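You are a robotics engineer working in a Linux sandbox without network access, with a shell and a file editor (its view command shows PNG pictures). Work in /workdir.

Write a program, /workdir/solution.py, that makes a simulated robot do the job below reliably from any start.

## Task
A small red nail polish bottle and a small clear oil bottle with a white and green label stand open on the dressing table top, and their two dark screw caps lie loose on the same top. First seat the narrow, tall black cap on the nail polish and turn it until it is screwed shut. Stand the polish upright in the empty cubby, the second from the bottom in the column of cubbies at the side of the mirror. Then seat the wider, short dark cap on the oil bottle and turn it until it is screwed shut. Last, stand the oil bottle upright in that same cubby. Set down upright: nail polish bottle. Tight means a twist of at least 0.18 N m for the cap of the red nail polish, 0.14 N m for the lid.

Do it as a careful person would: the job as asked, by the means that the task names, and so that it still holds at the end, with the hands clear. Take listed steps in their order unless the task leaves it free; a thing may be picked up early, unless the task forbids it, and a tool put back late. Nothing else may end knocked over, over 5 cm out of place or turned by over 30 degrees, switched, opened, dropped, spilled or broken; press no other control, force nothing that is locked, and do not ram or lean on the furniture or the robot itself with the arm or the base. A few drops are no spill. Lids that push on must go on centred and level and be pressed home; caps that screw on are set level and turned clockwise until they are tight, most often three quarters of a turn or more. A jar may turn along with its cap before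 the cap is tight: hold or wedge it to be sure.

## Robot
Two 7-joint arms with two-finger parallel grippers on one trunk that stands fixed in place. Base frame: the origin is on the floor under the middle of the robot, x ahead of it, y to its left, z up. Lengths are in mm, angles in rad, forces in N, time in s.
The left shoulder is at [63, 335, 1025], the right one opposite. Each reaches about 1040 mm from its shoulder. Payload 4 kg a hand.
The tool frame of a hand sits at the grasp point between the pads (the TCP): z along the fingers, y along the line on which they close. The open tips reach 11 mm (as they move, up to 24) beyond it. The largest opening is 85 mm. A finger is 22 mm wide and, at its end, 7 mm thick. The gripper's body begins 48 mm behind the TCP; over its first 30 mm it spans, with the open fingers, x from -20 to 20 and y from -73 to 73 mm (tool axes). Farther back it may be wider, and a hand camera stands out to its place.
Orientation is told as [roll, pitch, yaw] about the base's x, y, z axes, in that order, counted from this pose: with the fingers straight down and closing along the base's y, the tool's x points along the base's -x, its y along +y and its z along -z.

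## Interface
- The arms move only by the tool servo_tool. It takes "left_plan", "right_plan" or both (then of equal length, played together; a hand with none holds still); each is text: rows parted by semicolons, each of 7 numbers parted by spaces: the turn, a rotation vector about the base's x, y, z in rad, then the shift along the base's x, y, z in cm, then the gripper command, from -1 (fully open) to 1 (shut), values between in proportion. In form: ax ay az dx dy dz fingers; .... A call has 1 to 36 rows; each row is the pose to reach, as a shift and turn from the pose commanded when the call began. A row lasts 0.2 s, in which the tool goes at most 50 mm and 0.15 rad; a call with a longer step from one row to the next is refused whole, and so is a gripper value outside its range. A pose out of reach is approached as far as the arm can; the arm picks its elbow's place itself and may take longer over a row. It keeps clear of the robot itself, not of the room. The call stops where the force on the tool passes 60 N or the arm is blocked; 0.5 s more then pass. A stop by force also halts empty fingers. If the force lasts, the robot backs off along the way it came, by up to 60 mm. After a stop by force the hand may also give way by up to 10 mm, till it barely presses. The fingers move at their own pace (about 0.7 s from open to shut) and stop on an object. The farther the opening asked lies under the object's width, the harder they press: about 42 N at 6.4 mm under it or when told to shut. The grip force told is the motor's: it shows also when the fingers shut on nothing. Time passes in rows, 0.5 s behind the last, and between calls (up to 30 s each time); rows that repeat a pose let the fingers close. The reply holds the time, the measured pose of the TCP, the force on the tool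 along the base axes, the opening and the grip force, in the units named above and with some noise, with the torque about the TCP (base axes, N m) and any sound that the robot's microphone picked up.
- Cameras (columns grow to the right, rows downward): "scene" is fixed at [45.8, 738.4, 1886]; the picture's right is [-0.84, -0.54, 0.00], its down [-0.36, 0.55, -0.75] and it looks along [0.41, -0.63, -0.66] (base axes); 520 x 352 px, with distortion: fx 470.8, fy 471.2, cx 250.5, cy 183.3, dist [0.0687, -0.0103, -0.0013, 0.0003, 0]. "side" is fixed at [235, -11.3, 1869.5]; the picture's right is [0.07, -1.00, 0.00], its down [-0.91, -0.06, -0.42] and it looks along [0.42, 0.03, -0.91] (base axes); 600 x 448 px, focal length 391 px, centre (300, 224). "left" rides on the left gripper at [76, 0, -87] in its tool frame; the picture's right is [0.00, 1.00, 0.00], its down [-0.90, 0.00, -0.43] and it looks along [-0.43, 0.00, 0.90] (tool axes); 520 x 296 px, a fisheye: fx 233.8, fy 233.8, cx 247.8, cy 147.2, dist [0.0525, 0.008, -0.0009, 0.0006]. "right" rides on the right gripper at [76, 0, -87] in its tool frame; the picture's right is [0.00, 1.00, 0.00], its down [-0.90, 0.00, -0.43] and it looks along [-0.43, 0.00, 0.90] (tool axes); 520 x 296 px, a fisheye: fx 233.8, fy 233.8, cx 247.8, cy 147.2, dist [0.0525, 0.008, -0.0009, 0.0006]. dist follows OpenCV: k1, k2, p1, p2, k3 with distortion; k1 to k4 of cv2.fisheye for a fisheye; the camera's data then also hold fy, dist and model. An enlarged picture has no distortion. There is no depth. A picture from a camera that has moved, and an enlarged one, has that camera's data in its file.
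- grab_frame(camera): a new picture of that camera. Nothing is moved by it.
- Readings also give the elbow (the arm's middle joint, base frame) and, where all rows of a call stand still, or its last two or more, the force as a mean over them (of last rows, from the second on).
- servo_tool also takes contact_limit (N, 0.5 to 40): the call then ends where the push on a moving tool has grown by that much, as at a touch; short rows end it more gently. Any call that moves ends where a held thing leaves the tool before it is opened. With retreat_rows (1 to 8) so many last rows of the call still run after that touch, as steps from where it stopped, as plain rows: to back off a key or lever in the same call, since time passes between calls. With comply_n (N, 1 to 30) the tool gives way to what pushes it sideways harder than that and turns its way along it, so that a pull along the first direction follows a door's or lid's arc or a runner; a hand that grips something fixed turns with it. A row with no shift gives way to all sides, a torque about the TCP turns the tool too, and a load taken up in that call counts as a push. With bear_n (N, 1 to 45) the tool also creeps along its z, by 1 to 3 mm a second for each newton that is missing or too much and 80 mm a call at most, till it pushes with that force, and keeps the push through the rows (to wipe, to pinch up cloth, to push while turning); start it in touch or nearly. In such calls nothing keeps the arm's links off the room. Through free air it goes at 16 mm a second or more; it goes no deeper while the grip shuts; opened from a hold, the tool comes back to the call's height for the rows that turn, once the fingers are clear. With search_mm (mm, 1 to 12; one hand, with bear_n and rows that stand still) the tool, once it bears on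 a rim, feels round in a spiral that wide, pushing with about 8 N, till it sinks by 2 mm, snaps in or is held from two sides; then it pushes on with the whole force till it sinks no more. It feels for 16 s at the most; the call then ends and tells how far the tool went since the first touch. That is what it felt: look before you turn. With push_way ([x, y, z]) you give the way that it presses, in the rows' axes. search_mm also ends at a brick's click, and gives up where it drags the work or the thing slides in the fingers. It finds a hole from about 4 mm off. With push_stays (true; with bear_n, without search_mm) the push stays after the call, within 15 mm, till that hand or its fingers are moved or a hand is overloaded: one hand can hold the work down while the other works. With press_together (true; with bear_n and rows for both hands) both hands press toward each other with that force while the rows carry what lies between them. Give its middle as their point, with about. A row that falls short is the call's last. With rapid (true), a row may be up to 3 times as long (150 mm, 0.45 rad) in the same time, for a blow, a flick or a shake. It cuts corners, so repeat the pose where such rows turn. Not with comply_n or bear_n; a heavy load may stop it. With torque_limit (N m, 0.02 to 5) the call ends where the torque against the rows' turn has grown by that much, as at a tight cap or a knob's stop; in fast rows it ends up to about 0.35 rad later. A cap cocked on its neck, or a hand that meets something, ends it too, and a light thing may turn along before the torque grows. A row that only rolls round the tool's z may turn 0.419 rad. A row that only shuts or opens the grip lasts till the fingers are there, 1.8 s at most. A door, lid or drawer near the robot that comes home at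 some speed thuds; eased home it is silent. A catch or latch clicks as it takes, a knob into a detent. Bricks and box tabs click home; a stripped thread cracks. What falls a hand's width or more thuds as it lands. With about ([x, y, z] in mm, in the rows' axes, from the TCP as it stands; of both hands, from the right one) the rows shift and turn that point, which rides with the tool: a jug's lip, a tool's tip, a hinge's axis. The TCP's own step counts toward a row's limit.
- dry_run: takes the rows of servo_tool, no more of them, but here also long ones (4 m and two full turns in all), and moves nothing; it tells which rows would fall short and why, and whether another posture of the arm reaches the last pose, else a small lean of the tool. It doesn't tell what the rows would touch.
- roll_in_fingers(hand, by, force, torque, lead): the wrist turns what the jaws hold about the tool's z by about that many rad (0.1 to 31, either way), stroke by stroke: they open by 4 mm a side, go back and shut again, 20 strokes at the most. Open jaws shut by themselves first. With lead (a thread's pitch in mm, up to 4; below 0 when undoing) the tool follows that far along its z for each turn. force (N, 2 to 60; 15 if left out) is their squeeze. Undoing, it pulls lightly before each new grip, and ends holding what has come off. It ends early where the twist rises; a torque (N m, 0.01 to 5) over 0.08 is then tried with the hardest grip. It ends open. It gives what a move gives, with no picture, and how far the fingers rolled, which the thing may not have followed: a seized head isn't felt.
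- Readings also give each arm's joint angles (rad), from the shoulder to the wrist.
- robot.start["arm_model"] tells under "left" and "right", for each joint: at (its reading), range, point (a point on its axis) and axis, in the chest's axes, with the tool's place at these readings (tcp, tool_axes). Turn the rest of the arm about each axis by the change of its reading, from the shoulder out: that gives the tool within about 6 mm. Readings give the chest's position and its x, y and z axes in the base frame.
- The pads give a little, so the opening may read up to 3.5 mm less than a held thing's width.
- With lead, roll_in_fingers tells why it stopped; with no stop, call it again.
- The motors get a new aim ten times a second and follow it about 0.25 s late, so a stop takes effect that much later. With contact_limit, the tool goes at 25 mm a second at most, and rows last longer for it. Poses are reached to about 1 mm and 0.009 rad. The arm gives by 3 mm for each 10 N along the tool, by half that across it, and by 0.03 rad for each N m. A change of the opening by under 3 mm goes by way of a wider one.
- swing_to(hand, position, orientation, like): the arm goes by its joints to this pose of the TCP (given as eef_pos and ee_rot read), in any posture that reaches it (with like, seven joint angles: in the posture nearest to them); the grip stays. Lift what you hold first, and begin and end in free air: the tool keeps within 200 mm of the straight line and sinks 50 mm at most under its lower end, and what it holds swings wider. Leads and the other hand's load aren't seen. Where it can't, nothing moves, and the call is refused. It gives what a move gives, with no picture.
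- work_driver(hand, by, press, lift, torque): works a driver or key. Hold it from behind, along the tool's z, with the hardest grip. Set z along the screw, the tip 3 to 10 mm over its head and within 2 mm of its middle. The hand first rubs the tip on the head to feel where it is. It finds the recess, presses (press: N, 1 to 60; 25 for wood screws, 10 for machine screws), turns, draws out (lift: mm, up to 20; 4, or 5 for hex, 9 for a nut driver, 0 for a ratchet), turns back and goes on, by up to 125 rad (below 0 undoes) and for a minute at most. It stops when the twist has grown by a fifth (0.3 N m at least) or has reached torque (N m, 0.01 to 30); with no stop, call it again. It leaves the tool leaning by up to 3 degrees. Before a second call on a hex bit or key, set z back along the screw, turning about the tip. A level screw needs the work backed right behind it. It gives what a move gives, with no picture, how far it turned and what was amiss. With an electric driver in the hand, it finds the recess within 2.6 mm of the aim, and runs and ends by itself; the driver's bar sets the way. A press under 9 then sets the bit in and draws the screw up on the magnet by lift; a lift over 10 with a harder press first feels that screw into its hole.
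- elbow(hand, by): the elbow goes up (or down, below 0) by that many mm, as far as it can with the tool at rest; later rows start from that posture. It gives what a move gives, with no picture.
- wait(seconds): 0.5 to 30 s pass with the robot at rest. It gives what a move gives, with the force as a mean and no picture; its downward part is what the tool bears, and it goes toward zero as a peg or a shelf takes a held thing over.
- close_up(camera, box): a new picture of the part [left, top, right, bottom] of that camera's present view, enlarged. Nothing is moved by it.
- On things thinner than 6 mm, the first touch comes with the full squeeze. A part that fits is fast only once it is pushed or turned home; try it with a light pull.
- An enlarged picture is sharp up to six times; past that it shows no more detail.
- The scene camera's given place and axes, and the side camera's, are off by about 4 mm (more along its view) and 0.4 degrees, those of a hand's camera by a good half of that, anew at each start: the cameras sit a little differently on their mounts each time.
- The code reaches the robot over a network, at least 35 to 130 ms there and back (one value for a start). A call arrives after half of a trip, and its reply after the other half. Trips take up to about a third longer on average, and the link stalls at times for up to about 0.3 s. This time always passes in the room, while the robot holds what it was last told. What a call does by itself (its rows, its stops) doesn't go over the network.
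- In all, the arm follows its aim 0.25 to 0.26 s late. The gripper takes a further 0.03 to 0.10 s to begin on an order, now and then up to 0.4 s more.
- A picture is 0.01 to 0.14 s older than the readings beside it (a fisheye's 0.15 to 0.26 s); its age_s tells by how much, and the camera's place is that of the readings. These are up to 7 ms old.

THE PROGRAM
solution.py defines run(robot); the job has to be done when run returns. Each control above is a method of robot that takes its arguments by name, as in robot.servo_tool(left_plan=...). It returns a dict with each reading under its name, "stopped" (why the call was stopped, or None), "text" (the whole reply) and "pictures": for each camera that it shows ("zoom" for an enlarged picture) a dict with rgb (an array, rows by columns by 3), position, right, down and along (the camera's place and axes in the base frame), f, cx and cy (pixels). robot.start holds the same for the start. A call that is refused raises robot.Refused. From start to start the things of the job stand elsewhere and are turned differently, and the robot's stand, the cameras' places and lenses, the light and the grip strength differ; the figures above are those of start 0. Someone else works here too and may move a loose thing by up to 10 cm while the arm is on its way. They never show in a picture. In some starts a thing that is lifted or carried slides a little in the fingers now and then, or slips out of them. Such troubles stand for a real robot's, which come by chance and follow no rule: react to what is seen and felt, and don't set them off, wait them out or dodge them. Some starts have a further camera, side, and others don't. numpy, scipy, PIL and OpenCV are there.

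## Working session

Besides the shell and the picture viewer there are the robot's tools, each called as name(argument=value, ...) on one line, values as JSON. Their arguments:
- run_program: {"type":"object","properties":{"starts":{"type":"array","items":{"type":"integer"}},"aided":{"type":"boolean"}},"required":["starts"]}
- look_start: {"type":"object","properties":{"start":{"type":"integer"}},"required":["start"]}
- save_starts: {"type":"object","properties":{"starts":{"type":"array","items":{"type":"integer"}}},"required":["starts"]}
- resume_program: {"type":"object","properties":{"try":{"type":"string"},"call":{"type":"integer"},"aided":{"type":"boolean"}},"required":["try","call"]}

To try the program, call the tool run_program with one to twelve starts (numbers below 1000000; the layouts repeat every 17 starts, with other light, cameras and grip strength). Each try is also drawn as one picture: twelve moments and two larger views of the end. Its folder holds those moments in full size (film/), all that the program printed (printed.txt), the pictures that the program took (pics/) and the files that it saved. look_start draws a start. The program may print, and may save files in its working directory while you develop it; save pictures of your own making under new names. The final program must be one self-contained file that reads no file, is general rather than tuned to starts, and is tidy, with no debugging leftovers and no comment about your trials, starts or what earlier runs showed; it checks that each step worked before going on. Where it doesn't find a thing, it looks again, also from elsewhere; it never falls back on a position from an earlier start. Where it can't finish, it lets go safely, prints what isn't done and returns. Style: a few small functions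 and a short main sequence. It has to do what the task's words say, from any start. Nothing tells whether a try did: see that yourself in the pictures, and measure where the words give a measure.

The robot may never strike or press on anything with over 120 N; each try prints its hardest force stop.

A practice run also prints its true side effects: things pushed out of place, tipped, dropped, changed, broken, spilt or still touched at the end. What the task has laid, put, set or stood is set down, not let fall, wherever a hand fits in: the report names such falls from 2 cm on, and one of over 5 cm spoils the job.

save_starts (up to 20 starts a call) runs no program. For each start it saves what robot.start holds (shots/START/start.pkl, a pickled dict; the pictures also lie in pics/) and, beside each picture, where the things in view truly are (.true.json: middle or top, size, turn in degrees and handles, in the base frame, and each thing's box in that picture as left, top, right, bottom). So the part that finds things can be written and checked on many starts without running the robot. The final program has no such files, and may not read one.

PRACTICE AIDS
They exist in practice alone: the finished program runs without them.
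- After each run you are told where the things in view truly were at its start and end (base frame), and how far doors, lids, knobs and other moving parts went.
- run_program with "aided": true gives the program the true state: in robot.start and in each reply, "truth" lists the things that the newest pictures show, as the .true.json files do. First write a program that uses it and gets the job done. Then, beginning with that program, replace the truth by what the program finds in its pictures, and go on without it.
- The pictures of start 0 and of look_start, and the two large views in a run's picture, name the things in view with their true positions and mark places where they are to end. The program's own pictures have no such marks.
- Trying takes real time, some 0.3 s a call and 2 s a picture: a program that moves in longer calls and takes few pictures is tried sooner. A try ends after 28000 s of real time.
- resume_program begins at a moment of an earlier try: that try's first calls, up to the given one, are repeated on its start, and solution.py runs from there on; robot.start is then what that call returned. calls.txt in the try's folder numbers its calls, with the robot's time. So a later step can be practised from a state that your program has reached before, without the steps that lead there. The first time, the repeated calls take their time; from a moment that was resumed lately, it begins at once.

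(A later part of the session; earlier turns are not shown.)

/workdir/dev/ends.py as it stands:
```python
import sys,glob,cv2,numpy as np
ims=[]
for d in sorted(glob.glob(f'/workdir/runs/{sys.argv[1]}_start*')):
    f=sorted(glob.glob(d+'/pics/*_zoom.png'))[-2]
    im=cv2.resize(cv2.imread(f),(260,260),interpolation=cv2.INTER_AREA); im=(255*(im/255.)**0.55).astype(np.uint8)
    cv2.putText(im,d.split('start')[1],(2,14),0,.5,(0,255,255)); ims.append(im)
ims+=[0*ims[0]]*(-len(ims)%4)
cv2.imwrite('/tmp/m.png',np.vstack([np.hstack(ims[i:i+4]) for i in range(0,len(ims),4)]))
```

View /tmp/m.png

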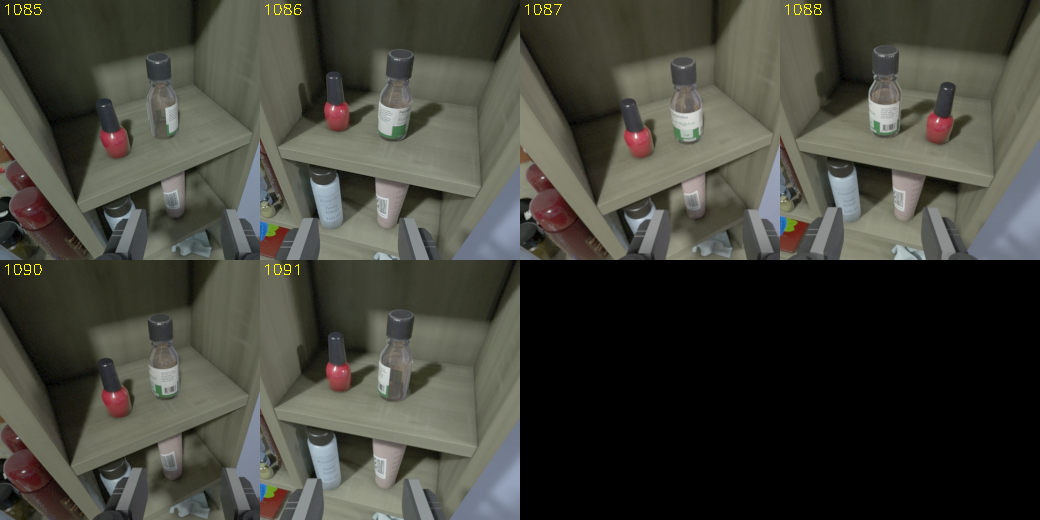

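run_program(starts=[1092,1094,1095,1098])

```text
start 1092: the program ran to its end; ended at 815 s after 377 calls; force stops 0; side effects: none; picture: runs/049_start1092/film.png
truly, at the start (base frame, mm): nail polish bottle middle [816.0, 57.0, 769.0], turned -131.0 degrees; second hutch cubby top [734.0, -212.0, 1078.0], turned -135.0 degrees; oil dropper bottle middle [574.0, -141.0, 790.0], turned -148.0 degrees; hair spray can middle [707.0, -269.0, 1377.0], turned -135.0 degrees; lid middle [707.0, -269.0, 1444.0], turned -135.0 degrees
truly, at the end (base frame, mm): nail polish bottle middle [750.0, -169.0, 1097.0], turned -166.0 degrees; second hutch cubby top [734.0, -212.0, 1078.0], turned -135.0 degrees; oil dropper bottle middle [710.0, -211.0, 1118.0], turned -158.0 degrees
truly, parts that move: water spray pump slides from 0 (shut) to 5 (open) mm: -0 at the start, -0 to -0 on the way, -0 at the end; hair pin case lid turns from 0 (shut) to 115 (open) degrees: -0 at the start, -0 to -0 on the way, -0 at the end; white roller drum turns from 0 (shut) to 360 (open) degrees: -1.6 at the start, -1.6 to -1.6 on the way, -1.6 at the end; upper dressing table drawer slides from 0 (shut) to 265 (open) mm: 0 at the start, 0 to 0 on the way, 0 at the end; bare refill drum turns from 0 (shut) to 360 (open) degrees: 0 at the start, 0 to 0 on the way, 0 at the end; scent pump slides from 0 (shut) to 2 (open) mm: -0 at the start, -0 to -0 on the way, -0 at the end; wide dressing table drawer slides from 0 (shut) to 265 (open) mm: 0 at the start, 0 to 0 on the way, 0 at the end; lower dressing table drawer slides from 0 (shut) to 265 (open) mm: 0 at the start, 0 to 0 on the way, 0 at the end
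Trying again: the right hand does not hold the nail polish.
Trying again: the nail polish is not where it was expected.
The tall cap is tight at 0.26 N m.
The short cap is tight at 0.20 N m.

start 1094: the program ran to its end; ended at 679 s after 344 calls; force stops 0; side effects: none; picture: runs/049_start1094/film.png
truly, at the start (base frame, mm): nail polish bottle middle [595.0, 102.0, 769.0], turned -144.0 degrees; second hutch cubby top [734.0, -141.0, 1078.0], turned -135.0 degrees; oil dropper bottle middle [537.0, 141.0, 790.0], turned -72.0 degrees; hair spray can middle [707.0, -198.0, 1377.0], turned -135.0 degrees; lid middle [707.0, -198.0, 1444.0], turned -135.0 degrees; hand cream tube middle [709.0, -143.0, 977.0], turned -115.0 degrees
truly, at the end (base frame, mm): nail polish bottle middle [758.0, -96.0, 1097.0], turned 134.0 degrees; second hutch cubby top [734.0, -141.0, 1078.0], turned -135.0 degrees; oil dropper bottle middle [716.0, -143.0, 1118.0], turned -118.0 degrees
truly, parts that move: water spray pump slides from 0 (shut) to 5 (open) mm: -0 at the start, -0 to -0 on the way, -0 at the end; upper dressing table drawer slides from 0 (shut) to 265 (open) mm: 0 at the start, 0 to 0 on the way, 0 at the end; lower dressing table drawer slides from 0 (shut) to 265 (open) mm: 0 at the start, 0 to 0 on the way, 0 at the end; white roller drum turns from 0 (shut) to 360 (open) degrees: -1.6 at the start, -1.6 to -1.6 on the way, -1.6 at the end; hair pin case lid turns from 0 (shut) to 115 (open) degrees: -0 at the start, -0 to -0 on the way, -0 at the end; wide dressing table drawer slides from 0 (shut) to 265 (open) mm: 0 at the start, 0 to 0 on the way, 0 at the end; bare refill drum turns from 0 (shut) to 360 (open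) degrees: 0 at the start, 0 to 0 on the way, 0 at the end
The tall cap is tight at 0.25 N m.
The short cap is tight at 0.21 N m.

start 1095: the program ran to its end; ended at 604 s after 294 calls; force stops 0; side effects: none; picture: runs/049_start1095/film.png
truly, at the start (base frame, mm): nail polish bottle middle [738.0, -76.0, 769.0], turned 168.0 degrees; second hutch cubby top [734.0, -212.0, 1078.0], turned -135.0 degrees; oil dropper bottle middle [604.0, 116.0, 790.0], turned -20.0 degrees; hair spray can middle [707.0, -269.0, 1377.0], turned -135.0 degrees; lid middle [707.0, -269.0, 1444.0], turned -135.0 degrees
truly, at the end (base frame, mm): nail polish bottle middle [756.0, -170.0, 1097.0], turned -162.0 degrees; second hutch cubby top [734.0, -212.0, 1078.0], turned -135.0 degrees; oil dropper bottle middle [713.0, -214.0, 1118.0], turned -59.0 degrees
truly, parts that move: white roller drum turns from 0 (shut) to 360 (open) degrees: -1.6 at the start, -1.6 to -1.6 on the way, -1.6 at the end; water spray pump slides from 0 (shut) to 5 (open) mm: -0 at the start, -0 to -0 on the way, -0 at the end; upper dressing table drawer slides from 0 (shut) to 265 (open) mm: 0 at the start, 0 to 0 on the way, 0 at the end; hair pin case lid turns from 0 (shut) to 115 (open) degrees: -0 at the start, -0 to -0 on the way, -0 at the end; lower dressing table drawer slides from 0 (shut) to 265 (open) mm: 0 at the start, 0 to 0 on the way, 0 at the end; wide dressing table drawer slides from 0 (shut) to 265 (open) mm: 0 at the start, 0 to 0 on the way, 0 at the end
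The tall cap is tight at 0.24 N m.
The short cap is tight at 0.23 N m.

start 1098: the program ran to its end; ended at 859 s after 402 calls; force stops 0; side effects: none; picture: runs/049_start1098/film.png
truly, at the start (base frame, mm): nail polish bottle middle [902.0, 204.0, 769.0], turned 34.0 degrees; second hutch cubby top [805.0, -141.0, 1078.0], turned -135.0 degrees; oil dropper bottle middle [521.0, 62.0, 790.0], turned -179.0 degrees; hair spray can middle [778.0, -198.0, 1377.0], turned -135.0 degrees
truly, at the end (base frame, mm): nail polish bottle middle [821.0, -98.0, 1097.0], turned -96.0 degrees; second hutch cubby top [805.0, -141.0, 1078.0], turned -135.0 degrees; oil dropper bottle middle [785.0, -145.0, 1118.0], turned 137.0 degrees
truly, parts that move: upper dressing table drawer slides from 0 (shut) to 265 (open) mm: 0 at the start, 0 to 0 on the way, 0 at the end; white roller drum turns from 0 (shut) to 360 (open) degrees: -1.6 at the start, -1.6 to -1.6 on the way, -1.6 at the end; wide dressing table drawer slides from 0 (shut) to 265 (open) mm: 0 at the start, 0 to 0 on the way, 0 at the end; bare refill drum turns from 0 (shut) to 360 (open) degrees: 0 at the start, 0 to 0 on the way, 0 at the end; scent pump slides from 0 (shut) to 2 (open) mm: -0 at the start, -0 to -0 on the way, -0 at the end; hair pin case lid turns from 0 (shut) to 115 (open) degrees: -0 at the start, -0 to -0 on the way, -0 at the end; water spray pump slides from 0 (shut) to 5 (open) mm: -0 at the start, -0 to -0 on the way, -0 at the end; lower dressing table drawer slides from 0 (shut) to 265 (open) mm: 0 at the start, 0 to 0 on the way, 0 at the end
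Trying again: the nail polish is not where it was expected.
The tall cap is tight at 0.27 N m.
Trying again: the right hand does not hold the nail polish.
The short cap is tight at 0.20 N m.
```

```bash
cd /workdir; cmp solution.py dev/keep/final_044.py && echo final; timeout 20 python3 dev/ends.py 049
```

```text
final
```

View /tmp/m.png

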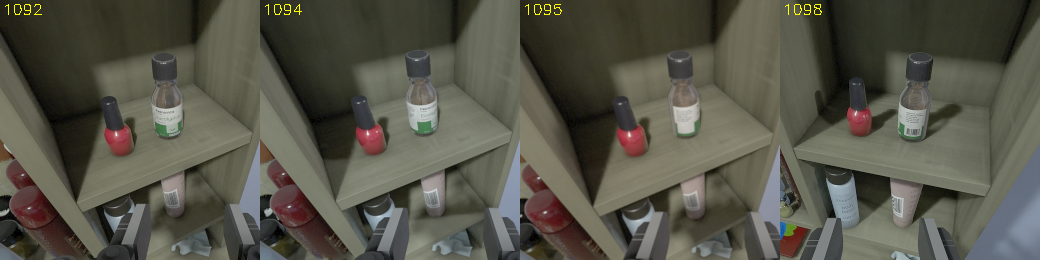

